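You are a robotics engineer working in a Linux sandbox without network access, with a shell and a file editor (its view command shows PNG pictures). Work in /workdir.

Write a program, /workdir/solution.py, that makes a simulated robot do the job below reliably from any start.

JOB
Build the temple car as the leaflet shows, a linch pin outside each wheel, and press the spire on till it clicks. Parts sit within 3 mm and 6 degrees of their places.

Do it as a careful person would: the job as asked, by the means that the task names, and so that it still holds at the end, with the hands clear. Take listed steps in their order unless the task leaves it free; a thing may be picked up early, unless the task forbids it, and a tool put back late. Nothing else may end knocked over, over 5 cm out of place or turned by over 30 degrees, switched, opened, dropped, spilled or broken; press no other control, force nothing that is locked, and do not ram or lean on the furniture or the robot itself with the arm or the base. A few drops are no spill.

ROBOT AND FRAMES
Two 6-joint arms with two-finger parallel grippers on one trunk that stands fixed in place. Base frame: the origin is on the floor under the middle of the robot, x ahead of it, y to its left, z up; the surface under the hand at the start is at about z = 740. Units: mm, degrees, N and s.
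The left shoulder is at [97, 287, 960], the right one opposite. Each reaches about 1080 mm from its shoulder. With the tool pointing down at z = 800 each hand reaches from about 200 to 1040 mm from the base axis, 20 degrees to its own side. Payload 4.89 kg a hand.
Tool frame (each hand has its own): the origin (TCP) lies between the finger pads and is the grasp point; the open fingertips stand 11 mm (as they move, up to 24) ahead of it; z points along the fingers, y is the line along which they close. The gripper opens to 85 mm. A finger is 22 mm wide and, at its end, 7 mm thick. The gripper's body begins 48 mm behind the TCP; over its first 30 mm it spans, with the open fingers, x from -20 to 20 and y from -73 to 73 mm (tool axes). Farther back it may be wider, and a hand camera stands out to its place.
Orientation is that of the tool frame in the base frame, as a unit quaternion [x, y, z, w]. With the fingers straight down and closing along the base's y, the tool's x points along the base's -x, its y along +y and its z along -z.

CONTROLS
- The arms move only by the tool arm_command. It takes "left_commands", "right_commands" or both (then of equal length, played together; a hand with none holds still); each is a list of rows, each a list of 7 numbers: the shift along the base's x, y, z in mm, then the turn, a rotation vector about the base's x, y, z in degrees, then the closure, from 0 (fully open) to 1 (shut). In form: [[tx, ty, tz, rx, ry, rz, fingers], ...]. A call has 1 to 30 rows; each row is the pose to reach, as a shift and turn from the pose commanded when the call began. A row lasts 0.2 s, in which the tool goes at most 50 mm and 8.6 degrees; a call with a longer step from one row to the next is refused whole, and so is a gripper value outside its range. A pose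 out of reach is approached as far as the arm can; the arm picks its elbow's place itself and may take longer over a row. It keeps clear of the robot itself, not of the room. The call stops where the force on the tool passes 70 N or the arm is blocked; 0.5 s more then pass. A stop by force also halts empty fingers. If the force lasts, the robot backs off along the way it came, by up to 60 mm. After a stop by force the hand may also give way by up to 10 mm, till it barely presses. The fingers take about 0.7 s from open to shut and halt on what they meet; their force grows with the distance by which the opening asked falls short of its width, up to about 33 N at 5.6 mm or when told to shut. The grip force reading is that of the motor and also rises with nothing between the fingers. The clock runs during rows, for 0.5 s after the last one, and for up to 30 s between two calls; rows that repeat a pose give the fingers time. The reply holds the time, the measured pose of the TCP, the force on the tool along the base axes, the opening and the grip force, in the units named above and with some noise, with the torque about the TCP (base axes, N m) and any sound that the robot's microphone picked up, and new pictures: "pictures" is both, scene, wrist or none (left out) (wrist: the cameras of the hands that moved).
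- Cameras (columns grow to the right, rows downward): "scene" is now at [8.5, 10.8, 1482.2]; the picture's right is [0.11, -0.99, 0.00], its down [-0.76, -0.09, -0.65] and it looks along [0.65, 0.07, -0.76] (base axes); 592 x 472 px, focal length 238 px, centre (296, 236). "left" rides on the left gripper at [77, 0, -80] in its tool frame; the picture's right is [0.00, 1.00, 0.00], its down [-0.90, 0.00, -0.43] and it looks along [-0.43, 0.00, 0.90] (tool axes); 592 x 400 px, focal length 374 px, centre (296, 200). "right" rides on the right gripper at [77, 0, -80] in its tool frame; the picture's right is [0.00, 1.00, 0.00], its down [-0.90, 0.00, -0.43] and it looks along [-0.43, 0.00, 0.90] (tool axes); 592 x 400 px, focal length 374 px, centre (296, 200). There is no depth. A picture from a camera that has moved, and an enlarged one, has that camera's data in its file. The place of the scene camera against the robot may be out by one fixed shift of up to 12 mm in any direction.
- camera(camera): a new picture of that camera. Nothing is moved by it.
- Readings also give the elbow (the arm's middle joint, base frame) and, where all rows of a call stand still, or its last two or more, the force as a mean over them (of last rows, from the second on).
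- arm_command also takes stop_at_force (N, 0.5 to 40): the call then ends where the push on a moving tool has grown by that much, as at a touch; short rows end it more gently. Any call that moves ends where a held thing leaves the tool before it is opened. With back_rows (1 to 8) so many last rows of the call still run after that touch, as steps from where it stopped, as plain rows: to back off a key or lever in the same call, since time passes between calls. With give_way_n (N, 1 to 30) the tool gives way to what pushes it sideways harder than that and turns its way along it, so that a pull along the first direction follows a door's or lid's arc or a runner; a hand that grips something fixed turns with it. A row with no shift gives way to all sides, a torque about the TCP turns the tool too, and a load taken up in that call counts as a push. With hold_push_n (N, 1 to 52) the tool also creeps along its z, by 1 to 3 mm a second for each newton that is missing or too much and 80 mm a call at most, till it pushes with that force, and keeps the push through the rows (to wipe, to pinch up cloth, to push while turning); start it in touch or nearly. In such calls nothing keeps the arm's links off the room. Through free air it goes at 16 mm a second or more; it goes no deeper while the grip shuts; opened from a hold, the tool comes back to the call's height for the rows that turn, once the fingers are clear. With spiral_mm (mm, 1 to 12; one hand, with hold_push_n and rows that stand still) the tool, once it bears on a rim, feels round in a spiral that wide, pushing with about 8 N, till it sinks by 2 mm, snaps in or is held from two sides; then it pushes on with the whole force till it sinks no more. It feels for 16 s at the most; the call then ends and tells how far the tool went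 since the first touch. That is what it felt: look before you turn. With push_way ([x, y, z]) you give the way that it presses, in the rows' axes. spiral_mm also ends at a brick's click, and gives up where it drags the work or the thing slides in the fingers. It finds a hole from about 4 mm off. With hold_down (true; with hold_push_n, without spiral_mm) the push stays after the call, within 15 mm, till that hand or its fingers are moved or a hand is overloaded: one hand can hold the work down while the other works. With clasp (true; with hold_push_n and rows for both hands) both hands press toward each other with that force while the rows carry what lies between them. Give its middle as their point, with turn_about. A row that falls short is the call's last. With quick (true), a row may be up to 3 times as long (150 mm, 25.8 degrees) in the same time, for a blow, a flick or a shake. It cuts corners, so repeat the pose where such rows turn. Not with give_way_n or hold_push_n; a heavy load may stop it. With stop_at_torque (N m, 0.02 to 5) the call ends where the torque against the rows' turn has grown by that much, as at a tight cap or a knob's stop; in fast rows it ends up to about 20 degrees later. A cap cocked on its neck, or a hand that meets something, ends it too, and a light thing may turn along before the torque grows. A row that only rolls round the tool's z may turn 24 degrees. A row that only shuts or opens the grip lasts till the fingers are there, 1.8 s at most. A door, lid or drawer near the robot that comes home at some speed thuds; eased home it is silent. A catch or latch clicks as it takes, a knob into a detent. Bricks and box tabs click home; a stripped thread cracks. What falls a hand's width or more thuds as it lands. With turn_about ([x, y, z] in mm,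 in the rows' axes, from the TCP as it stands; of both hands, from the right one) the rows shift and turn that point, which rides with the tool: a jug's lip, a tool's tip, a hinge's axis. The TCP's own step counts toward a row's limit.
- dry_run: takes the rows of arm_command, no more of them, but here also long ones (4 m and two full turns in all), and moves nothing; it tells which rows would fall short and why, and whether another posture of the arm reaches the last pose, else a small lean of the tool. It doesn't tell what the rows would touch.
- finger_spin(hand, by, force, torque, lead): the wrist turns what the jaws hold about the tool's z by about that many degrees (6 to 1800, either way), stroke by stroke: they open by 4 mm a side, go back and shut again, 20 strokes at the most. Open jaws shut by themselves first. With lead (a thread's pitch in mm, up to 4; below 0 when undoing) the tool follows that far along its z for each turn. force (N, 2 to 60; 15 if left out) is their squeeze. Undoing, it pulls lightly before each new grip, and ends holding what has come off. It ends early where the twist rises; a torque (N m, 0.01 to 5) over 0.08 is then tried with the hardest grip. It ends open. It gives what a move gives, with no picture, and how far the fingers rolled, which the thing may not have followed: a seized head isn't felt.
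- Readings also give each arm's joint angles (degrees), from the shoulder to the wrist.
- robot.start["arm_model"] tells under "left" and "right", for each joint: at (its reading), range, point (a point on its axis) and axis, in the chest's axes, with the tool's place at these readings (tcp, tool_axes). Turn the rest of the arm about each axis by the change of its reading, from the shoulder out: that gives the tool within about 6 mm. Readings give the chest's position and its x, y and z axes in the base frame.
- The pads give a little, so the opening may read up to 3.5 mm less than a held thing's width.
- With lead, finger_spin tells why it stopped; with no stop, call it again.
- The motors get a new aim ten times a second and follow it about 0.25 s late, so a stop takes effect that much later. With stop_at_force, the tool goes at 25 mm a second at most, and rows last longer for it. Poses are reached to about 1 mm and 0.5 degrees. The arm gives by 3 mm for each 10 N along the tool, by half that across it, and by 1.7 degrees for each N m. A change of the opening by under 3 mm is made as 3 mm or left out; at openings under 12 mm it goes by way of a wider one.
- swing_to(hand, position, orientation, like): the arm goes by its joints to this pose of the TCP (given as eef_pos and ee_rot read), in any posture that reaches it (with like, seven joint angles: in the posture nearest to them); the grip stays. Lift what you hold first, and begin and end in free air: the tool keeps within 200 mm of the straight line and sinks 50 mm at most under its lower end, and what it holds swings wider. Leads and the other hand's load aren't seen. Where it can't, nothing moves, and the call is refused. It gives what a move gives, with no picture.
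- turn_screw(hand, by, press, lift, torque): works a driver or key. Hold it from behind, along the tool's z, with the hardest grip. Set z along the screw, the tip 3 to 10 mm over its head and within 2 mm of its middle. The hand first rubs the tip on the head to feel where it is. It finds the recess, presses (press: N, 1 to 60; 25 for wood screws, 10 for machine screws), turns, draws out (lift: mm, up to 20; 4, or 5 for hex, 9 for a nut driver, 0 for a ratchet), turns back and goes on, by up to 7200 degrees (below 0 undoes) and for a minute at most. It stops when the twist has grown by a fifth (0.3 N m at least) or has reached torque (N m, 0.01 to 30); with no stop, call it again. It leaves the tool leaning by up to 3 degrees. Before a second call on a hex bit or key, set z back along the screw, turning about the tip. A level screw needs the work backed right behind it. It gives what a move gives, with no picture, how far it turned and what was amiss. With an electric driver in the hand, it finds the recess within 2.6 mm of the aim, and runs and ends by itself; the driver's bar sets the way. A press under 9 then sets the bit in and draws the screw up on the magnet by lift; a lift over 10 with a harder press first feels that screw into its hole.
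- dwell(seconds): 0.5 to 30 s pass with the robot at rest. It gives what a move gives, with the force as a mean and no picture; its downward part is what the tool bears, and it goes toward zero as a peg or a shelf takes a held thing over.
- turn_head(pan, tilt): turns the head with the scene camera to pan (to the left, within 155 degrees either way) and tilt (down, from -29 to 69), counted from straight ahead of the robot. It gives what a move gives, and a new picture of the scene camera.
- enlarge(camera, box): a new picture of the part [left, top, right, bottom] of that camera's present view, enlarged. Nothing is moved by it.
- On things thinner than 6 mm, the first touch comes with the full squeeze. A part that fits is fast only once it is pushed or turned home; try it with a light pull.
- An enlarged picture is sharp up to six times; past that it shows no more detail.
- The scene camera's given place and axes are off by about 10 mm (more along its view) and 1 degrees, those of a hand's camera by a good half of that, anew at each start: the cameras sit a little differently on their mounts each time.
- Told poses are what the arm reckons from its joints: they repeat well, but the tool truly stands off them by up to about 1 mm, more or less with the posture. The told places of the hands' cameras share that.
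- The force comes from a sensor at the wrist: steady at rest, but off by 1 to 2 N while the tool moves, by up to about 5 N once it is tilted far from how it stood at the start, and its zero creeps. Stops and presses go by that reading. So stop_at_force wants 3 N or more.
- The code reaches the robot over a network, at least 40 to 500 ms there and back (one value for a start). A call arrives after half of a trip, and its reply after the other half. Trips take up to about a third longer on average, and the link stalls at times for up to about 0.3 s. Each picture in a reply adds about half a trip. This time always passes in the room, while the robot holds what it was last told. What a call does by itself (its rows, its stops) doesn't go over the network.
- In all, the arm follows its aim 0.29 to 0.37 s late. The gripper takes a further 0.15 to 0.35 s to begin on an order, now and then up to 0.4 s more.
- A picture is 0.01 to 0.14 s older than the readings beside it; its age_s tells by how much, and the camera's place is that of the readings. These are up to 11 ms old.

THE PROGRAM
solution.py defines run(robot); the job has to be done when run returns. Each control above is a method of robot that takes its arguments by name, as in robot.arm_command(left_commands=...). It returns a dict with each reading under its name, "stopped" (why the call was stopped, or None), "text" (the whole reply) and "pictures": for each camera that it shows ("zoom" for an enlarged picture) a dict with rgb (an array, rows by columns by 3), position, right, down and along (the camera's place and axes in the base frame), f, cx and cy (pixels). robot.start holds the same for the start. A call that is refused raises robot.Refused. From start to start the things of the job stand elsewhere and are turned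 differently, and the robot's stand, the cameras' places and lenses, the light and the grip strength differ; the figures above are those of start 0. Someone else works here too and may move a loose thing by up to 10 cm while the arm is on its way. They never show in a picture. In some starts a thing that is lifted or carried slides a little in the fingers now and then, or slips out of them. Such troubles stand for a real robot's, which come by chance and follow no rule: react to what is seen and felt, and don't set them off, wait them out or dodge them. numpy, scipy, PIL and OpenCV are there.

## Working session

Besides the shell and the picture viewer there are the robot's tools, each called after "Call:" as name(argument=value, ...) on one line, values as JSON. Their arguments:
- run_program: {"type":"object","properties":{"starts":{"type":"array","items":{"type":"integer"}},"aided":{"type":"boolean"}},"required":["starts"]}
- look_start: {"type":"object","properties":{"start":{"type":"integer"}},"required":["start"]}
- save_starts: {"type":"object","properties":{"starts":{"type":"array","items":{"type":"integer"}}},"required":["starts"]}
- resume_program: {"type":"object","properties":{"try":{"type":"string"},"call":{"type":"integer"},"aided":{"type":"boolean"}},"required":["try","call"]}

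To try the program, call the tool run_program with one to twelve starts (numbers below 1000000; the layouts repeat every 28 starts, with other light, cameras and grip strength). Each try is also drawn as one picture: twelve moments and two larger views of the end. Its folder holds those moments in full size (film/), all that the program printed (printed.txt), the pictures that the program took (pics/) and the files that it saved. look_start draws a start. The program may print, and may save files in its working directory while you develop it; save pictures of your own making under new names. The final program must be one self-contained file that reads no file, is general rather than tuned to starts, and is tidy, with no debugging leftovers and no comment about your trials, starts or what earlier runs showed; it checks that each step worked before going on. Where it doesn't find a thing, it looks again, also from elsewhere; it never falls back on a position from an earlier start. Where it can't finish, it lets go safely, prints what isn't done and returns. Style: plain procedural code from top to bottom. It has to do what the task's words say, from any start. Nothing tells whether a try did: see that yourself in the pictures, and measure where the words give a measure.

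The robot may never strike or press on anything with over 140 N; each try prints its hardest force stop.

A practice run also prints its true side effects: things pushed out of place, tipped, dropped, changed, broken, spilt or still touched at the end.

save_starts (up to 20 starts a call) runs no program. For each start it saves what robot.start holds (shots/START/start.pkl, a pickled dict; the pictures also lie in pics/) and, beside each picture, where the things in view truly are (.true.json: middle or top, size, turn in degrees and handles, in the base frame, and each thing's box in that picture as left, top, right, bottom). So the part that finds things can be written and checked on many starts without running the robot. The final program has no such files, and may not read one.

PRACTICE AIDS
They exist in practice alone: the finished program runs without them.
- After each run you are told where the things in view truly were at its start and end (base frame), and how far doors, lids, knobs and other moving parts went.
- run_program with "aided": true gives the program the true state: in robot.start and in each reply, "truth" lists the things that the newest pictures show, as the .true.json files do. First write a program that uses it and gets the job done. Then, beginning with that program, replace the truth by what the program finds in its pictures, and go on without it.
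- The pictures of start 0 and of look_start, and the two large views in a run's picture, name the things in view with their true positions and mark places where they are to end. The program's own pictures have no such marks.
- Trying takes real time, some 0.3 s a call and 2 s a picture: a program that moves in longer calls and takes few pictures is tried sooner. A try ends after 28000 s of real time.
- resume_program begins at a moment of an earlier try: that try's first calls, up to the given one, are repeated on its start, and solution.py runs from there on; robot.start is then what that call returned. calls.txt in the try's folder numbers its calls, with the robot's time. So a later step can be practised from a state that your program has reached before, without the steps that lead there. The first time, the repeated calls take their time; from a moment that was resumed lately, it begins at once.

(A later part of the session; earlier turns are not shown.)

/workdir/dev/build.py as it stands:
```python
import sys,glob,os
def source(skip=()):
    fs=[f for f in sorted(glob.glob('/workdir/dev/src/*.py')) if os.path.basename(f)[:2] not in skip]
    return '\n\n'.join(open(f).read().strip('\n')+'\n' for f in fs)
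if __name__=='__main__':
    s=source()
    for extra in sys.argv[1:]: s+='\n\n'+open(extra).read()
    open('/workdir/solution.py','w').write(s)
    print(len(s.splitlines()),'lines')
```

```bash
cd /workdir/dev; cat src/70_handling.py
```

```text
# ---------------------------------------------------------------- picking up, putting down, handing over

HOVER = 85.0
LEANS = (0, 15, -15, 28, -28)


def obstacles(near, without=()):
    """The things around a place, their surface points, and which thing each point belongs to."""
    things = [t for t in S.things if t not in without and t.state != 'held']
    clouds = [cloud([t], near, 330 if t.name == 'leaflet' or t.T[2, 3] > S.table.z + 60 else 230) for t in things]
    return Bag(things=things, points=np.concatenate(clouds),
               owner=np.repeat(np.arange(len(things)), [len(c) for c in clouds]))


def assess(hand, poses, blocks, around, least=1.5):
    """What it costs to use the room of these blocks at the first pose, and the loose things in the way; or None."""
    arms = [solve_arm(hand, T) for T in poses]
    if not all(reaches(hand, T) for T in poses) or abs(arms[0].joints[5] - arms[-1].joints[5]) > 90:
        return None
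    gaps = block_gaps(blocks, apply(inverse(poses[0]), around.points))
    in_way = [around.things[k] for k in np.unique(around.owner[gaps < least])]
    if any(t.state != 'loose' for t in in_way) or arm_gap(hand, poses[0], around.points[::5]) < 12:
        return None
    spare = min(np.minimum(arm.joints - JOINT_LOW, JOINT_HIGH - arm.joints).min() for arm in arms)
    twist = abs(arms[0].joints[5] - solve_arm(hand, S.aim[hand]).joints[5])
    gap, stretch = gaps.min(initial=40), ramp(arms[0].joints[2], 60, 15)
    return Bag(hand=hand, T=poses[0], in_way=in_way, gap=gap,
               cost=10 * len(in_way) + 12 / (1 + max(least, gap)) + 3 / (1 + spare) + stretch + twist / 250)


def spins_for(T, tool_z, rolls=(0,), step=15):
    """Turns about a part's z: all round for a tool along that axis, else those that bring the fingers down."""
    if abs(tool_z[2]) > 0.7:
        return [(spin, 0) for spin in range(0, 360, step)]
    return [(heading(-T[2, :3]) - heading(tool_z) + roll, roll) for roll in rolls]


def nominal_hold(name, lean=0):
    """How a part sits in the fingers for mounting."""
    held = GRIPS[name][0]
    return inverse(held.frame @ turn('y', lean) @ shift(0, 0, held.depth - fingertip(held.width)))


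def opening_for(width, play=11):
    return min(FULL_OPENING, max(width + play, 13))


def under_car(thing):
    """Whether a thing on the table would meet the car when lifted."""
    above = cloud(car_parts(), middle(thing), thing.shape.radius + 85)
    return len(above) and not on_deck(thing) and cKDTree(above[:, :2]).query(cloud([thing])[:, :2])[0].min() < 1.5


def grasps(thing, hand, uses, leans=(0,)):
    """Workable ways for a hand to pick a thing up with a grip of these uses, the best first."""
    around, found = obstacles(middle(thing), [thing]), []
    for lean in [] if under_car(thing) else leans:
        if any(option.cost < 3 + abs(lean) / 7 for option in found):
            break
        step = 15 if not lean else 90 if thing.name == 'canopy' else 30
        for T in [thing.T, thing.T @ turn('x', 180)][:1 + (thing.name == 'wheel')]:
            for held in [g for g in GRIPS[thing.name] if g.use in uses]:
                for spin, roll in spins_for(T, held.frame[:3, 2], (0, 12, -12, 25, -25), step):
                    C = T @ turn('z', spin) @ held.frame @ turn('y', lean)
                    option = C[2, 2] < -0.8 and grasp_at(thing, hand, held, C, around)
                    if option:
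                        option.hold, option.lean = inverse(option.T) @ T, lean
                        hidden = apply(option.hold, thing.shape.centre)[0] < -8
                        option.cost += abs(lean) / 7 + abs(roll) / 12 + 1.5 * (held.use == 'spare') + 0.5 * hidden
                        found.append(option)
    return sorted(found, key=lambda option: option.cost)


def grasp_at(thing, hand, held, C, around):
    """The grasp at a contact frame, as deep and as wide open as the table and the neighbours allow."""
    if not reaches(hand, C @ shift(0, 0, held.depth - fingertip(held.width)), -3):
        return None
    best, floor = None, S.table.z + (DECK + 0.5) * on_deck(thing)
    for play in (11, 7):
        opening = opening_for(held.width, play)
        fingers = finger_blocks(held.width + 2.5, opening)
        for less in np.arange(0, max(held.depth - 2.4, 0.1), 0.5):
            T = C @ shift(0, 0, held.depth - less - fingertip(held.width))
            if apply(T, block_corners(fingers))[:, 2].min() > floor + 1.4 \
                    and block_gap(fingers, apply(inverse(T) @ thing.T, thing.shape.skin)) > 0.2:
                blocks = swept(hand_blocks(held.width, opening), -HOVER * Z)
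                option = assess(hand, [T, T @ shift(0, 0, -HOVER)], blocks, around)
                if option and (best is None or option.cost + 0.6 < best.cost):
                    best = option
                    best.cost += 0.2 * less + 0.6 * (play < 11)
                    best.thing, best.grip, best.opening = thing, held, opening
                break
        if best and best.gap > 6:
            break
    return best


def holds(hand):
    """Whether the fingers are still on the thing that they took."""
    return S.held[hand] is not None and abs(width_of(hand) + 1 - S.held[hand].width) < 3.5


def require_hold(hand):
    if not holds(hand):
        raise Trouble('the %s has slipped out of the fingers' % S.held[hand].name)


def check_load(hand, eye=None):
    """Measures how the held thing sits in the fingers, with their own camera or the other one. False if it is amiss."""
    thing, eye = S.held[hand], eye or hand
    require_hold(hand)
    corners = block_corners(load_blocks(thing.hold, thing.shape) + (-9, -5, -5, 9, 5, 12, 0))
    view = look(eye, apply(tool(hand), corners))
    require_hold(hand)
    view.fingers += [Bag(shape=finger_shape(round(width_of(hand), 1)), T=tool(hand))] * (eye != hand)
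    frame, others = view.tool if eye == hand else tool(hand), [t for t in S.things if t is not thing]
    thing.T = frame @ thing.hold
    if len(visible_edges(view, thing, others).points) < 35:
        return True
    down = -frame[2, :3] * (1, 0, 1)
    prior = stiffness([0.7 + 2 * abs(down[0]), 0.5 + (eye != hand), 2.5], [0.5, 2, 2], frame[:3, :3])
    best = fit(thing, [view], prior, others, (4, 2, 1, 0.6))
    slides = [(shift(far * way), 0.7, 0.55) for far in (5, 10, 16) for way in [down, Z][:1 + int(down[2] < 0.9)]]
    slides += [(about(18 * Z, turn('y', a)), 0.4, 0.65) for a in (10, -10, 22, -22)]
    slides += [(shift(far * X), 0.4, 0.65) for far in (5, -5)]
    for slide, poor, needed in slides:
        if best.share < poor:
            rival = fit(Bag(shape=thing.shape, T=frame @ slide @ thing.hold), [view], prior, others, (4, 2, 1, 0.6))
            if rival.share > max(needed, best.share + 0.12) and rival.share * rival.count > best.share * best.count:
                best = rival
    TRACE('load', hand, eye, thing.name, 'share', best.share, best.count, 'moved', (middle(best) - middle(thing)) @ frame[:3, :3], np.degrees(rotation_vector(best.T @ inverse(thing.T))) @ frame[:3, :3], 'w', width_of(hand))
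    slid = np.linalg.norm(middle(best) - middle(thing)) > 2.2
    sure = 0 if slid or eye != hand else thing.sure
    if best.share > max(0.33, sure - 0.18):
        thing.T, thing.hold, thing.sure = best.T, inverse(frame) @ best.T, max(best.share, sure)
    return best.share > 0.33


def close_on(hand, thing, hold, width):
    set_fingers(hand, 0)
    if abs(width_of(hand) + 1 - width) > 3.5:
        felt = width_of(hand)
        set_fingers(hand, opening_for(max(felt, width)))
        raise Trouble('the fingers shut to %.0f mm on the %s' % (felt, thing.name))
    thing.state, thing.hold, thing.width, thing.sure = 'held', hold, width_of(hand) + 1, 0
    S.held[hand] = thing


def let_go(hand, state, play=9, rise=60):
    """Opens the fingers and draws them back."""
    thing, S.held[hand] = S.held[hand], None
    thing.state = state
    set_fingers(hand, opening_for(width_of(hand), play))
    glide(hand, S.aim[hand] @ shift(0, 0, -rise), 12, 1)


def pick(option):
    """Goes to a thing, looks at it again and picks it up. Tells whether it was still as planned."""
    hand, thing = option.hand, option.thing
    for _ in range(3):
        travel(hand, option.T @ shift(0, 0, -HOVER), option.opening)
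        review(look(hand), middle(thing))
        options = [o for o in grasps(thing, hand, (option.grip.use,), (option.lean,)) if not o.in_way]
        if not options or thing not in S.things:
            return False
        hover = option.T
        option = min(options, key=lambda o: o.cost + turned(o.T, hover) / 30)
        if distance(option.T, hover) < 15 and turned(option.T, hover) < 17:
            break
    TRACE('pick', hand, thing.name, middle(thing).round(1), option.grip.use, 'gap', option.gap, 'open', option.opening, 'yaw', heading(option.T[:3, 0]), 'slant', angle(option.T[:3, 2], -Z))
    thing.tries += 1
    S.opening[hand] = option.opening
    if feel(hand, [option.T @ shift(0, 0, -55), option.T], 5) and distance(tool(hand), option.T) > 2:
        raise Trouble('the fingers met something on the way to the %s' % thing.name)
    close_on(hand, thing, option.hold, option.grip.width)
    for _ in range(2):
        glide(hand, raised(hand, S.aim[hand], S.aim[hand][2, 3] + 40), 8)
        if check_load(hand):
            return True
    raise Trouble('the %s is not seen in the fingers' % thing.name)


def free_places(thing, radius, hand, also_for):
    """Places on the table with room around them, outside the car's site and in reach; the best first."""
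    grid = np.stack(np.meshgrid(np.arange(400, 950, 15.0), np.arange(-620, 621, 20.0), [S.table.z]), -1).reshape(-1, 3)
    grid = grid[on_table(grid, radius + 25)]
    able = {h: np.array([reaches(h, shift(place + 130 * Z) @ downward(180), 8) for place in grid]) for h in HANDS}
    taken = thinned(cloud([t for t in S.things if t is not thing]) * (1, 1, 0))
    space = cKDTree(taken[:, :2]).query(grid[:, :2])[0] - radius
    clear = cKDTree(site_points()[:, :2]).query(grid[:, :2])[0] - radius
    cost = np.linalg.norm(grid - middle(thing), axis=1) / 150 + 4 * ramp(space, 45, 10) + ramp(clear, 40, 10)
    cost += 2 * ~on_table(grid, 90) + 0.7 * sum(np.linalg.norm((grid - used)[:, :2], axis=1) < 40 for used in S.used_places)
    if also_for:
        cost += ~able[also_for] * np.linalg.norm(grid - shoulder(also_for), axis=1) / 25
    return [grid[k] for k in np.argsort(cost) if able[hand][k] and space[k] > 10 and clear[k] > 5]


def rest_tilt(name, T):
    """Of the tilts at which a thing rests as it should, the one nearest to that of T."""
    now = angle(T[:3, 2], Z)
    return min([tilt for tilt, _ in RESTS[name]] + [180] * (name == 'wheel'), key=lambda tilt: abs(tilt - now))


def come_to_rest(name, T):
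    """The pose in which a thing that is let go on the table at T comes to rest."""
    tilt = rest_tilt(name, T)
    return resting(name, tilt, heading(T[:3, 2] if tilt % 180 else T[:3, 0]), apply(T, SHAPES[name].centre), S.table.z)


def usable(name, T, hands):
    """Whether one of the hands could take a thing for mounting after it was let go at T."""
    rested = new_thing(name, come_to_rest(name, T))
    return any(not o.in_way for hand in hands for o in grasps(rested, hand, ('mount', 'give'))[:1])


def set_down_pose(hand, also_for):
    """A pose for the held thing at a free place: at rest, or else so that it topples to rest."""
    thing = S.held[hand]
    hands = hand_blocks(thing.width - 1, opening_for(thing.width))
    margins = np.repeat([1] * 8 + [10] * (len(hands) - 8), 8)
    postures = []
    for lean in np.arange(-60, 61, 1.5):
        R = downward(0, lean) @ shift(-apply(thing.hold, thing.shape.centre))
        skin = apply(R @ thing.hold, thing.shape.skin)
        lowest = min(skin[:, 2].min(), (apply(R, block_corners(hands))[:, 2] - margins).min())
        miss = abs(angle((R @ thing.hold)[:3, 2], Z) - rest_tilt(thing.name, R @ thing.hold))
        postures.append(Bag(R=shift(0, 0, -lowest) @ R, lean=lean, radius=np.hypot(*skin.T[:2]).max(),
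                            cost=miss + (skin[:, 2].min() - lowest) / 2 + abs(lean - 1) / 10))
    for limit in (60, 45, 0):
        posture, found = min((p for p in postures if abs(p.lean) <= limit), key=lambda p: p.cost), []
        for place in free_places(thing, posture.radius, hand, also_for)[:150]:
            around = obstacles(place)
            poses = [shift(place) @ turn('z', yaw) @ posture.R for yaw in range(0, 360, 30)]
            options = [assess(hand, [T, T @ shift(0, 0, -HOVER)], swept(hands, -HOVER * Z), around, 6) for T in poses]
            for option in sorted((o for o in options if o and not o.in_way), key=lambda o: o.cost)[:4:3]:
                found.append(option.T @ thing.hold)
                if usable(thing.name, found[-1], [also_for] if also_for else HANDS):
                    return found[-1]
            if len(found) > 40:
                break
        if found:
            return found[0]
    raise Trouble('there is no free place for the %s' % thing.name)


def put_down(hand, also_for=None):
    """Sets the held thing down at a free place, if need be one that another hand reaches too."""
    thing = S.held[hand]
    place = set_down_pose(hand, also_for)
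    TRACE('put down', thing.name, place[:3, 3])
    travel(hand, shift(0, 0, 45) @ place @ inverse(thing.hold))
    check_load(hand)
    T = place @ inverse(thing.hold)
    feel(hand, [shift(0, 0, 5) @ T], 4) or feel(hand, [shift(0, 0, -0.5) @ T], 3, 2)
    require_hold(hand)
    thing.T = come_to_rest(thing.name, thing.T)
    S.used_places.append(middle(thing))
    let_go(hand, 'loose')
    review(look(hand), middle(thing), 60)


def shove_from(thing, hand, R, push, around):
    """The shut fingers, with axes R, set down behind a thing so that they can push it this way; or None."""
    own, way = thinned(cloud([thing]), 2.5), unit(push)
    fingers, descent = finger_blocks(0), swept(hand_blocks(0), -HOVER * Z)
    height = S.table.z + 2.5 - apply(R, block_corners(fingers))[:, 2].min()
    steps = np.outer(np.linspace(0, 1, 5), push @ R[:3, :3])
    blocks = np.concatenate([descent] + [hand_blocks(0) + np.r_[step, step, 0] for step in steps])
    for aside in (0, 7, -7, 13, -13):
        T = shift(*(middle(thing) + aside * np.cross(Z, way) - apply(R, fingertip(0) * Z))[:2], height) @ R
        if reaches(hand, T) and block_gap(fingers, apply(inverse(T), own)) == 0:
            while block_gap(descent, apply(inverse(T), own)) < 3:
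                T = shift(-2 * way) @ T
            option = assess(hand, [T, T @ shift(0, 0, -HOVER), shift(push) @ T], blocks, around)
            if option:
                option.cost += abs(aside) / 6
                option.thing, option.push = thing, push
                return option
    return None


def best_shove(thing, length=43):
    """The best way to push a thing further into the open, or into reach; or None."""
    around, own, centre, plans = obstacles(middle(thing), [thing]), cloud([thing]), middle(thing), []
    low = cKDTree(np.r_[around.points[around.points[:, 2] < own[:, 2].max() + 2], [-1e4 * Z]])
    for course in range(0, 360, 15):
        push = length * turn('z', course)[:3, 0]
        gaps = [min(40, low.query(own + share * push)[0].min()) for share in (0, 0.15, 0.4, 0.9)]
        if min(gaps) > min(gaps[0], 3) - 1.2 and on_table(centre + push, thing.shape.radius + 15):
            for hand in HANDS:
                out = (centre - shoulder(hand)) * (1, 1, 0)
                gain = gaps[-1] / 8 - push @ unit(out) / 6 * (np.linalg.norm(out) > 860)
                plans += [(slant / 15 - gain, hand, R, push) for slant in (0, 25, 42) for yaw in range(0, 360, 90)
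                          for R in [outward(hand, centre, slant) @ downward(course + yaw)]
                          if reaches(hand, shift(centre - push / 3) @ R @ shift(0, 0, -fingertip(0)))]
    best = None
    for cost, hand, R, push in sorted(plans, key=lambda plan: plan[0])[thing.tries % 3::3]:
        if best and cost + 2.5 > best.cost:
            break
        option = shove_from(thing, hand, R, push, around)
        if option and (best is None or option.cost + cost < best.cost):
            best = option
            best.cost += cost
    return best


def shove(option):
    hand, thing = option.hand, option.thing
    travel(hand, option.T @ shift(0, 0, -HOVER), 30)
    planned = middle(thing)
    review(look(hand), planned)
    if thing not in S.things or np.linalg.norm(middle(thing) - planned) > 1.5:
        return
    TRACE('shove', hand, thing.name, planned, option.push)
    thing.tries += 1
    set_fingers(hand, 0)
    if not feel(hand, [option.T], 5):
        feel(hand, [shift(option.push) @ option.T], 6)
    travelled = (tool(hand) - option.T)[:3, 3] * (1, 1, 0)
    feel(hand, [shift(-0.08 * option.push) @ S.aim[hand]], 8)
    glide(hand, S.aim[hand] @ shift(0, 0, -HOVER), 12, 1)
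    set_fingers(hand, 50)
    thing.T = shift(travelled) @ thing.T
    review(look(hand), middle(thing))


def move_aside(thing, also_for=None, depth=0):
    """Takes a thing to a free place with any grip, or shoves it; but first moves what is in the way of that."""
    options = [o for hand in HANDS for o in grasps(thing, hand, ('mount', 'give', 'spare'), LEANS)[:1]]
    if (not options or thing.tries % 4 == 3) and not on_deck(thing):
        options = [o for o in [best_shove(thing)] if o] or options
    TRACE('move aside', thing.name, middle(thing).round(), len(options))
    if not options or depth > 2 or thing.tries % 6 == 5:
        thing.tries, thing.stuck, S.ready = thing.tries + 1, not on_deck(thing), False
        raise Trouble('the %s cannot be got at where it lies' % thing.name)
    option = min(options, key=lambda o: o.cost)
    if option.in_way:
        move_aside(min(option.in_way, key=lambda t: t.tries), None, depth + 1)
    elif hasattr(option, 'push'):
        shove(option)
    elif pick(option):
        put_down(option.hand, also_for)


def meetings(giver):
    """Poses of both hands in which the other one can take the held thing by its mounting grip, the best first."""
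    thing, taker = S.held[giver], other(giver)
    held = GRIPS[thing.name][0]
    opening = opening_for(held.width, 14)
    giving = swept(hand_blocks(thing.width - 1, opening_for(thing.width)), -50 * Z)
    taking = swept(hand_blocks(held.width, opening), -60 * Z)
    giver_skin = skin_points(Bag(lathes=[], blocks=giving), 3)
    across = heading(apply(inverse(thing.hold), Y) - inverse(thing.hold)[:3, 3])
    pairs = []
    for flip in [np.eye(4), turn('x', 180)][:1 + (thing.name == 'wheel')]:
        for spin in range(0, 360, 90):
            part = thing.hold @ turn('z', across + spin) @ flip
            depths = [part @ inverse(nominal_hold(thing.name)) @ shift(0, 0, -less) for less in (0, 1, 2, 3)]
            gaps = [min(3, block_gap(taking, apply(inverse(M), giver_skin))) for M in depths]
            if max(gaps) > 1.5:
                M = depths[np.argmax(gaps)]
                pairs.append((M, inverse(M) @ part))
    points = thinned(cloud([t for t in S.things if t is not thing]), 10)
    car = cKDTree(cloud([S.body])[::9, :2])
    places = [np.array([x, y, S.table.z + z]) for z in (70, 100, 135, 180, 240) for x in range(460, 800, 55) for y in range(-270, 271, 60)]
    places = sorted((p for p in places if on_table(p, 50)), key=lambda p: p[2] / 40 + abs(p[1]) / 200 + abs(p[0] - 600) / 200
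                    + 2 * ramp(car.query(p[:2])[0], 70, 20) + 1.5 * (not on_table(p, 110)))
    for place in places:
        found = []
        for M, hold in pairs:
            down, over = unit(Z + M[:3, 2]), unit(Z - M[:3, 2])
            for yaw in (0, 25, -25):
                level = np.c_[-side(giver) * Y, -Z, side(giver) * X]
                G = pose(turn('z', yaw)[:3, :3] @ level @ np.c_[over, down, np.cross(over, down)].T)
                G = shift(place - apply(G @ thing.hold, thing.shape.centre)) @ G
                poses = [(giver, G, giving), (taker, G @ M, taking)]
                if all(reaches(h, P, 8) for h, T, _ in poses for P in (T, T @ shift(0, 0, -60))) \
                        and all(room(h, T, blocks, points) > 22 for h, T, blocks in poses):
                    twist = abs(solve_arm(taker, G @ M).joints[5]) / 200
                    found.append(Bag(giver=G, taker=G @ M, hold=hold, opening=opening, cost=abs(yaw) / 25 + twist))
        if found:
            return min(found, key=lambda meeting: meeting.cost)
    raise Trouble('there is no room to hand the %s over' % thing.name)


def hand_over(giver):
    """Turns the held thing for mounting, by passing it to the other hand."""
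    thing, taker = S.held[giver], other(giver)
    meeting = meetings(giver)
    TRACE('meeting', giver, meeting.giver[:3, 3].round(), meeting.giver[:3, 0], meeting.taker[:3, 0])
    relative = inverse(meeting.giver @ thing.hold) @ meeting.taker
    travel(giver, meeting.giver)
    check_load(giver)
    travel(taker, thing.T @ relative @ shift(0, 0, -60), meeting.opening, alone=False)
    check_load(giver, taker)
    goal = thing.T @ relative
    if feel(taker, [goal @ shift(0, 0, -35), goal], 5) and distance(tool(taker), goal) > 2.5:
        raise Trouble('the hands met while handing the %s over' % thing.name)
    close_on(taker, thing, meeting.hold, GRIPS[thing.name][0].width)
    let_go(giver, 'held', 11, 50)
    check_load(taker)
```

```bash
cd /workdir/dev; cat src/80_mounting.py src/90_job.py
```

```text
# ---------------------------------------------------------------- mounting the parts

# The offsets at which a part is tried in its place; the car and the grip are looked at again before each group.
HOLE_SEARCH = [[(0, 0)], [(0, 0), *ring(1.5, 0, 2)[0][:, :2]], ring(2.9, 0, 1.5)[0][:, :2]]
WHEEL_SEARCH = [[aside] for aside in ((0, 0), (0, 0), (1.2, 0), (-1.2, 0))]


def seat_of(slot):
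    """Where a part belongs; those on the mast follow the canopy as it really sits."""
    canopy = next(s for s in S.slots if s.name == 'canopy')
    if S.slots.index(slot) > S.slots.index(canopy) and canopy.part:
        return canopy.part.T @ inverse(canopy.seat) @ slot.seat
    return S.body.T @ slot.seat


def placings(hand, slot, hold):
    """All workable ways for a hand to put a part, held like this, into its place; the best first."""
    seat, shape, found = seat_of(slot), SHAPES[slot.name], []
    to_tool, width = inverse(hold), GRIPS[slot.name][0].width
    around = obstacles(seat[:3, 3], [t for t in S.things if t.name == 'canopy' and t.state == 'mounted'])
    out = hold[:3, 2] * (slot.stroke + 12)
    hands = hand_blocks(width, opening_for(width, 9))
    blocks = np.r_[swept(hands, out), swept(hands, -60 * Z)]
    path = np.concatenate([apply(seat @ shift(0, 0, z), shape.skin) for z in np.arange(0, slot.stroke + 13, 9)])
    on_path = [t for t in neighbours(Bag(shape=shape, T=seat), slot.stroke) if t.state in ('loose', 'fixed')
               and cKDTree(path).query(cloud([t]), distance_upper_bound=3.5)[0].min() < 3.5]
    if any(t.state == 'fixed' for t in on_path):
        return []
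    for spin, roll in spins_for(seat, to_tool[:3, 2], (0, 10, -10), 90 if slot.name == 'canopy' else 15):
        T = seat @ turn('z', spin) @ to_tool
        option = assess(hand, [T, T @ shift(out), T @ shift(0, 0, -60)], blocks, around, 0.8)
        if option:
            option.in_way = list(dict.fromkeys(option.in_way + on_path))
            option.cost += abs(roll) / 8 + 10 * len(on_path)
            option.slot, option.spin = slot, spin
            found.append(option)
    return sorted(found, key=lambda option: option.cost)


def best_placing(hand, name, hold):
    options = [o for slot in S.slots if slot.name == name and not slot.part for o in placings(hand, slot, hold)[:1]]
    return min(options, key=lambda option: option.cost, default=None)


def fetch(name):
    """Does the next thing that brings a part of this name toward a hand that can mount it."""
    if not named(name):
        return search(name)
    plans, mounters = [], []
    for lean in (0,) if name in ('wheel', 'pin') else LEANS:
        if plans:
            break
        placing = {hand: best_placing(hand, name, nominal_hold(name, lean)) for hand in HANDS}
        mounters += sorted((hand for hand in HANDS if placing[hand]), key=lambda hand: placing[hand].cost)
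        for thing in named(name):
            for hand in HANDS:
                for use, mounter in [('mount', hand), ('give', other(hand))][:1 if lean else 2]:
                    for option in grasps(thing, hand, (use,), (lean,))[:1] if placing[mounter] else []:
                        switch = distance(S.aim[hand], rest_pose(hand)) < 10
                        cost = option.cost + placing[mounter].cost + 2 * (thing.tries - thing.share)
                        plans.append((cost + 3 * (use == 'give') + 0.5 * switch, option, placing[mounter]))
    if not mounters:
        S.ready = False
        raise Trouble('no hand can get at the place of the %s' % name)
    if not plans:
        thing = min(named(name), key=lambda t: t.tries)
        direct = (abs(thing.T[2, 2]) > 0.7) != (name == 'wheel')
        return move_aside(thing, mounters[0] if direct else other(mounters[0]))
    _, option, place = min(plans, key=lambda plan: plan[0])
    in_way = option.in_way + [t for t in place.in_way if t is not option.thing]
    if in_way:
        return move_aside(in_way[0])
    if pick(option) and option.grip.use == 'give':
        hand_over(option.hand)


def search_car(name):
    """Looks whether a part has dropped into one of its places, onto the deck or close beside the car."""
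    views = views_around(3)
    for slot in [slot for slot in S.slots if slot.name == name and not slot.part]:
        slot.part = new_thing(name, seat_of(slot))
        if short_of(name) and locate(views, slot):
            slot.part.state, slot.felt = 'mounted', False
            S.things.append(slot.part)
        else:
            slot.part = None
    for deck in (False, True):
        if short_of(name):
            discover(views, [name], middle(S.body), 200, deck)


def search_near(thing):
    """Looks for a thing around the place where it was last known."""
    place = np.r_[middle(thing)[:2], S.table.z + 15]
    if short_of(thing.name) and np.linalg.norm((place - middle(S.body))[:2]) < 110:
        search_car(thing.name)
    for far, within in ((300, 150), (430, 300)):
        if short_of(thing.name):
            review(view_of(nearer_hand(place), place, far), place, within)
    if short_of(thing.name):
        survey()


def search(name):
    """Looks for a part that is not on the list: over the whole table, then all round the car."""
    survey()
    if short_of(name):
        search_car(name)
    if short_of(name) and not named(name):
        raise Trouble('no %s is to be seen on the table' % name)


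def sight_car(hand, T):
    """Looks at the car past the held part, with the tool's axes as at T."""
    R, thing, best = pose(T[:3, :3]), S.held[hand], None
    target = (named('canopy', 'mounted') + [S.body])[0]
    blocks, points = blocks_of(hand), thinned(surroundings(hand))
    lens = Bag(**vars(S.lens[hand]))
    for far in (230, 290, 360):
        for aside, up in ((0, 0.25), (0.42, 0.15), (-0.42, 0.15), (0.3, 0.3), (-0.3, 0.3)):
            P = shift(apply(target.T, (0, 0, 50)) - apply(R @ CAMERA, np.array([aside, -up, 1]) * far)) @ R
            if reaches(hand, P, 2) and room(hand, P, blocks, points) > 25:
                lens.T, lens.fingers = P @ CAMERA, [Bag(shape=finger_shape(round(width_of(hand), 1)), T=P)]
                others = [t for t in car_parts() if t is not target]
                edges = visible_edges(lens, target, others + [Bag(shape=thing.shape, T=P @ thing.hold)])
                score = len(edges.points) / far * (1 - abs(aside) / 3)
                if best is None or score > best[0]:
                    best = score, P
    if best is not None:
        travel(hand, best[1])
    view = look(hand) if best is not None else view_of(hand, middle(S.body), 300)
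    keep_track(hand, view)
    return view


def replan(option):
    """The placing nearest to a planned one that suits how the part now sits in the fingers."""
    options = [o for o in placings(option.hand, option.slot, S.held[option.hand].hold) if not o.in_way]
    return min(options, key=lambda o: o.cost + turned(o.T, option.T) / 30, default=None)


def standing_out(slot, thing):
    return apply(inverse(seat_of(slot)), thing.T[:3, 3])[2]


def insert(option, aside):
    """Feeds the held part into its place, set off by `aside`. Tells whether it went in; if not, it backs out."""
    hand, slot = option.hand, option.slot
    thing, rest = S.held[hand], force_on(hand)

    def at(out):
        return seat_of(slot) @ shift(*(slot.relief + aside), out) @ turn('z', option.spin) @ inverse(thing.hold)

    stops = [at(slot.stroke + 6), at(slot.stroke + 2)]
    if slot.name == 'wheel':
        # The car slides away sooner than a force stop acts, so the push is read at rest, part of the way in.
        met = feel(hand, stops + [at(slot.stroke - 14)], 4)
        push = (force_on(hand) - rest) @ seat_of(slot)[:3, :3]
        slot.relief = slot.relief + np.clip(0.35 * push[:2], -1, 1)
        TRACE('wheel stage', met, push)
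        if not met and push[2] < 1.6:
            feel(hand, [at(slot.stroke - 16), at(0)], 4)
    else:
        feel(hand, stops + [at(4 if slot.name == 'green tier' else 0)], 4, 3 if slot.stroke < 30 else 5)
    TRACE('insert', slot.name, aside, 'out', standing_out(slot, thing), 'at', apply(inverse(seat_of(slot)), thing.T[:3, 3])[:2], 'F', force_on(hand) - rest)
    if standing_out(slot, thing) < slot.stroke - (24 if slot.name == 'wheel' else 5) or not holds(hand):
        thing.seat, slot.part, slot.felt = inverse(S.body.T) @ thing.T, thing, holds(hand)
        let_go(hand, 'mounted', 9, 75)
        return True
    glide(hand, at(slot.stroke + 8), 5)
    return False


def locate(views, slot):
    """Fits the part of a place to views. Tells whether it is there; None if too little of it shows."""
    thing, seat = slot.part, seat_of(slot)
    others = [t for t in S.things if t is not thing]
    spin = turn('z', heading((inverse(seat) @ thing.T)[:3, 0]))
    guided = stiffness([0.6, 0.6, 4], [1, 1, 2], seat[:3, :3]), (3, 1.5, 0.8)
    askew = stiffness([4, 4, 6], [10, 10, 5], seat[:3, :3]), (8, 5, 3, 1.5, 0.8)
    trials = [(out, guided) for out in (0, *np.arange(standing_out(slot, thing), 3, -6), *np.arange(6, slot.stroke, 6))]
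    best = None
    for out, (prior, reaches) in trials + [(slot.stroke - less, askew) for less in (0, 9)]:
        found = fit(Bag(shape=thing.shape, T=seat @ shift(0, 0, out) @ spin), views, prior, others, reaches)
        for_it, shown = sum((evidence(view, found, others) for view in views), np.zeros(2))
        if out == 0 and (shown < 60 or found.count < 12):
            return None
        agreement, aside = for_it / max(shown, 60), np.hypot(*apply(inverse(seat), found.T[:3, 3])[:2])
        found.score = found.share + agreement
        if prior is askew[0]:
            there = found.share > 0.7 and agreement > 0.4 and aside < 10
        else:
            there = aside < 3 and (convincing(agreement, found.share) or agreement > 0.1 and found.share > 0.75)
        if there and (best is None or found.score > best.score + 0.15):
            best = found
        if best and best.score > 1.25:
            break
    TRACE('seated', slot.name, S.slots.index(slot), best and 'share %.2f n %d score %.2f at %s tilt %.1f' % (best.share, best.count, best.score, apply(inverse(seat), best.T[:3, 3]), angle(best.T[:3, 2], seat[:3, 2])))
    if best:
        thing.T, thing.seat, slot.seen = best.T, inverse(S.body.T) @ best.T, True
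    return best is not None


def views_around(count):
    """Slanting views of the car from sides far apart, each set right by the body that it shows."""
    top = max(middle(t)[2] for t in car_parts())
    target, far = np.r_[S.body.T[:2, 3], (S.table.z + top) / 2], 230 + 0.7 * (top - S.table.z)
    views, used = [], []
    for _ in range(count):
        spots = [(min([abs(wrap(yaw - u)) for u in used] + [150]) - abs(lean + 15) + 10 * (yaw % 90 > 0)
                  - 40 * (distance(S.aim[hand], rest_pose(hand)) < 10), yaw, hand, lean)
                 for yaw in range(0, 360, 45) for hand in HANDS for lean in (-15, 0)]
        for _, yaw, hand, lean in sorted(spots, reverse=True):
            T = vantage(hand, target, heading(S.body.T[:3, 0]) + yaw, far, lean)
            if T is not None:
                used.append(yaw)
                travel(hand, T, FULL_OPENING)
                view = look(hand)
                before = S.body.T
                if keep_track(hand, view):
                    if views and distance(S.body.T, before) < 4:
                        view.T = before @ inverse(S.body.T) @ view.T
                        place_body(before)
                    views.append(view)
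                break
    return views


def reseat(slot):
    """Takes a part that sits badly in the fingers again and pushes it home; if it is barely in, draws it out."""
    thing, seat = slot.part, seat_of(slot)
    out, width = standing_out(slot, thing), GRIPS[slot.name][0].width
    thing.state = 'held'
    options = [o for hand in HANDS for o in placings(hand, slot, nominal_hold(slot.name))[:1] if not o.in_way]
    thing.state = 'mounted'
    if not options:
        return
    option = min(options, key=lambda o: o.cost)
    hand, barely = option.hand, out > 0.6 * slot.stroke
    T = shift(out * seat[:3, 2]) @ option.T
    if barely:
        T = shift(thing.T[:3, 3]) @ swing(seat[:3, 2], thing.T[:3, 2]) @ shift(-seat[:3, 3]) @ option.T
    TRACE('reseat', slot.name, out)
    travel(hand, T @ shift(0, 0, -60), opening_for(width, 9))
    if feel(hand, [T], 5):
        return glide(hand, S.aim[hand] @ shift(0, 0, -60), 12, 1)
    close_on(hand, thing, inverse(T) @ thing.T, width)
    if barely:
        slot.part = None
        feel(hand, [shift((slot.stroke + 10 - out) * seat[:3, 2]) @ T], 10, 3)
        raise Trouble('the %s was barely in its place' % slot.name)
    feel(hand, [option.T], 4 if slot.name == 'wheel' else 12, 3)
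    thing.seat = inverse(S.body.T) @ thing.T
    let_go(hand, 'mounted', 9, 75)


def sits_well(slot):
    leeway = 2.5 if slot.name == 'wheel' else 2.8
    return standing_out(slot, slot.part) < leeway and angle(slot.part.T[:3, 2], seat_of(slot)[:3, 2]) < 5.5


def look_closely(slot):
    """Looks at one place from nearby, from several sides if need be. Tells whether its part shows there."""
    outside = heading(S.body.T[:3, :3] @ (slot.seat[:3, 3] + 1e-3 * X))
    for yaw in outside + np.array([-30, 30, -75, 75]):
        spots = [(hand, T) for far in (220, 300) for hand in sorted(HANDS, key=lambda h: -distance(S.aim[h], rest_pose(h)))
                 for T in [vantage(hand, middle(slot.part), yaw, far, -15)] if T is not None]
        for hand, T in spots[:1]:
            travel(hand, T, FULL_OPENING)
            poses = [seat_of(slot) @ shift(0, 0, out) for out in (-5, slot.stroke)]
            points = np.concatenate([apply(P, slot.part.shape.skin) for P in poses])
            if keep_track(hand, look(hand)) and locate([look(hand, points)], slot):
                return True
    return False


def lies_elsewhere(name):
    """Whether more parts of a name lie about than there are free places for."""
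    survey()
    if count_over(name) < 1:
        views = views_around(3)
        for deck in (False, True):
            discover(views, [name], middle(S.body), 200, deck)
    return count_over(name) > 0


def settle(slot):
    """Looks closely at a doubtful place: pushes home a part that stands out, and frees the place if it is empty."""
    for last in (False, False, True):
        slot.seen = look_closely(slot)
        if not slot.seen and (not slot.felt or lies_elsewhere(slot.name)):
            lose(slot.part)
            slot.part = None
            raise Trouble('the %s is not in its place' % slot.name)
        if last or not slot.seen or sits_well(slot):
            return
        reseat(slot)


def inspect(slots):
    """Looks at these places from several sides, and sees to the doubtful ones."""
    views = views_around(3)
    for slot in [slot for slot in slots if locate(views, slot) is False or not sits_well(slot)]:
        settle(slot)


def mount(hand):
    """Puts the held part into a free place of its kind, feeling round for the hole, and checks that it sits there."""
    thing = S.held[hand]
    option = best_placing(hand, thing.name, thing.hold)
    for slot in S.slots:
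        slot.relief = np.zeros(2)
    for asides in WHEEL_SEARCH if thing.name == 'wheel' else HOLE_SEARCH:
        if option and not option.in_way:
            review(sight_car(hand, option.T), option.T[:3, 3], 90)
            option = replan(option)
        if option and not option.in_way:
            TRACE('mount', hand, thing.name, S.slots.index(option.slot), 'gap', option.gap, 'yaw', heading(option.T[:3, 0]))
            travel(hand, shift((option.slot.stroke + 12) * seat_of(option.slot)[:3, 2]) @ option.T)
            check_load(hand)
            option = replan(option)
        if not option or option.in_way:
            return put_down(hand, other(hand))
        if any(insert(option, aside) for aside in asides):
            view = look(hand)
            if not (keep_track(hand, view) and locate([view], option.slot) and sits_well(option.slot)):
                settle(option.slot)
            return
    raise Trouble('the %s does not go into its place' % thing.name)


def press_spire():
    """Presses on the spire's tip with one of the shut fingers, harder and harder till it clicks."""
    slot = S.slots[-1]
    tip = seat_of(slot)[:3, 3] + (SHAPES['spire'].skin[:, 2].max() + 2) * Z
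    around = obstacles(tip, [slot.part])
    options = [assess(hand, [T, shift(0, 0, 50) @ T], hand_blocks(0), around) for hand in HANDS
               for yaw in range(0, 360, 30) for T in [shift(tip) @ downward(yaw) @ shift(0, 3.5, -fingertip(0))]]
    options = [o for o in options if o]
    if not options:
        raise Trouble('no hand can get over the spire')
    option = min(options, key=lambda o: o.cost + distance(o.T, S.aim[o.hand]) / 200)
    hand = option.hand
    travel(hand, shift(0, 0, 30) @ option.T, 0)
    if feel(hand, [shift(0, 0, 8) @ option.T, shift(0, 0, -6) @ option.T], 4, 2.5):
        for force in (15, 24, 33, 42, 52, 52):
            if not S.clicked:
                play({hand: [S.aim[hand]] * 8}, 0, hold_push_n=force)
                TRACE('press', force, tool(hand)[2, 3] - option.T[2, 3], force_on(hand), S.clicked)
    glide(hand, shift(0, 0, 80) @ S.aim[hand], 8)
    if not S.clicked:
        raise Trouble('the spire has not clicked')
# ---------------------------------------------------------------- the job

def recover():
    """After a trouble: writes off what has left the fingers, backs the hands off and sets down what they hold."""
    if S.held['left'] and S.held['left'] is S.held['right']:
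        S.held['left' if holds('right') else 'right'] = None
    for slot in S.slots:
        if slot.part and slot.part.state == 'held':
            slot.part = None
    for hand in HANDS:
        thing = S.held[hand]
        if thing and not holds(hand):
            S.held[hand] = None
            lose(thing)
    for hand in sorted(HANDS, key=lambda h: S.held[h] is not None):
        if not S.held[hand]:
            S.opening[hand] = max(S.opening[hand], opening_for(width_of(hand), 0))
        if room(hand, S.aim[hand], blocks_of(hand), surroundings(hand)) < 25:
            back = S.aim[hand] @ shift(0, 0, -50)
            feel(hand, [back if reaches(hand, back, -4) else shift(0, 0, 40) @ S.aim[hand]], 12)
    for hand in HANDS:
        if S.held[hand]:
            put_down(hand)


def get_ready():
    """Finds the body, calibrates both cameras on it, lists the parts and makes room."""
    if not S.body:
        rest_both()
        find_body()
        S.body = named('body')[0]
        S.body.state = 'base'
    first = nearer_hand(middle(S.body))
    for hand in (first, other(first)):
        if not S.calibrated[hand]:
            calibrate(hand)
    if not S.surveys:
        survey()
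    prepare_site()
    S.ready = True


def next_step():
    """Does the next thing that the leaflet asks for. Tells whether the job is done."""
    count = next((k for k, slot in enumerate(S.slots) if not slot.part), len(S.slots))
    name = S.slots[count].name if count < len(S.slots) else None
    TRACE('== step', name)
    if S.lost:
        search_near(S.lost.pop())
    elif not S.ready:
        get_ready()
    elif name is None and not S.clicked:
        press_spire()
    elif name in ('pin', 'canopy', None) and name not in S.inspected:
        inspect([slot for slot in S.slots[:count] if name or slot.name not in ('urn', 'pillar')])
        S.inspected.add(name)
    elif name is None:
        return True
    else:
        fetch(name)
        for hand in HANDS:
            if S.held[hand]:
                mount(hand)
    return False


def stand_clear():
    """Lets go of whatever is still held, as low as it can, and takes both hands out of the way."""
    for step in (recover, recover, let_go_anywhere, rest_both):
        try:
            step()
        except (Trouble, S.robot.Refused, ValueError) as trouble:
            print('While standing clear:', trouble)


def let_go_anywhere():
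    for hand in HANDS:
        if S.held[hand]:
            drop = apply(S.held[hand].T, S.held[hand].shape.skin)[:, 2].min() - S.table.z
            feel(hand, [shift(0, 0, -drop) @ S.aim[hand]], 4)
            let_go(hand, 'loose')


def report():
    missing = ['%s not mounted' % slot.name for slot in S.slots if not slot.part]
    missing += ['%s put in but not seen there' % slot.name for slot in S.slots if slot.part and not slot.seen]
    missing += ['%s not sitting right' % slot.name for slot in S.slots if slot.part and not sits_well(slot)]
    missing += ['spire not clicked'] * (not S.clicked)
    print('Not done: ' + '; '.join(missing) if missing else 'The temple car is built and its spire has clicked.')


def run(robot):
    begin(robot)
    most, idle, setbacks, troubled = 0, 0, 0, False
    while idle < 30 and setbacks < 9:
        try:
            if troubled:
                recover()
            troubled = False
            if next_step():
                break
        except (Trouble, robot.Refused, ValueError) as trouble:
            TRACE('TROUBLE', trouble, '' if isinstance(trouble, Trouble) else traceback.format_exc())
            print('Setback:', trouble)
            setbacks, troubled = setbacks + 1, True
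        idle += 1
        if sum(slot.part is not None for slot in S.slots) > most:
            most, idle, setbacks = most + 1, 0, 0
    if troubled or any(S.held.values()):
        stand_clear()
    else:
        rest_both()
    report()
```

```bash
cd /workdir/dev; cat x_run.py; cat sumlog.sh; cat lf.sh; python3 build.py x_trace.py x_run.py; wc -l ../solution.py
```

```text
_run = run
def run(robot):
    try:
        _run(_Counted(robot))
    except Exception:
        TRACE(traceback.format_exc()); print('EXC')
    TRACE('end', time.time() - _T0)
#!/bin/bash
# one summary per run folder
for d in "$@"; do echo "== $d: $(tail -1 /workdir/runs/$d/printed.txt | cut -c1-150) | $(tail -1 /workdir/runs/$d/log.txt)"; grep -e TROUBLE -e 'heard' -e shove -e 'push home' -e Error -e 'left the tool' /workdir/runs/$d/log.txt | cut -c1-${W:-130} | head -${N:-12}; done
#!/bin/bash
# filtered log: lf.sh RUN [from clock] [to clock]
grep -v -E -e 'score [0-9]+ for' -e ' -> ' -e confirm -e '^  [a-z]' -e ' cal ' -e ' car (body|canopy) ' -e '== step' -e ' seek ' -e ' leaflet ' -e ' survey' /workdir/runs/$1/log.txt | awk -v a=${2:-0} -v b=${3:-99999} '$1+0>=a && $1+0<=b' | sed -e 's/  */ /g' | cut -c1-${W:-125}
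2578 lines
2578 ../solution.py
```

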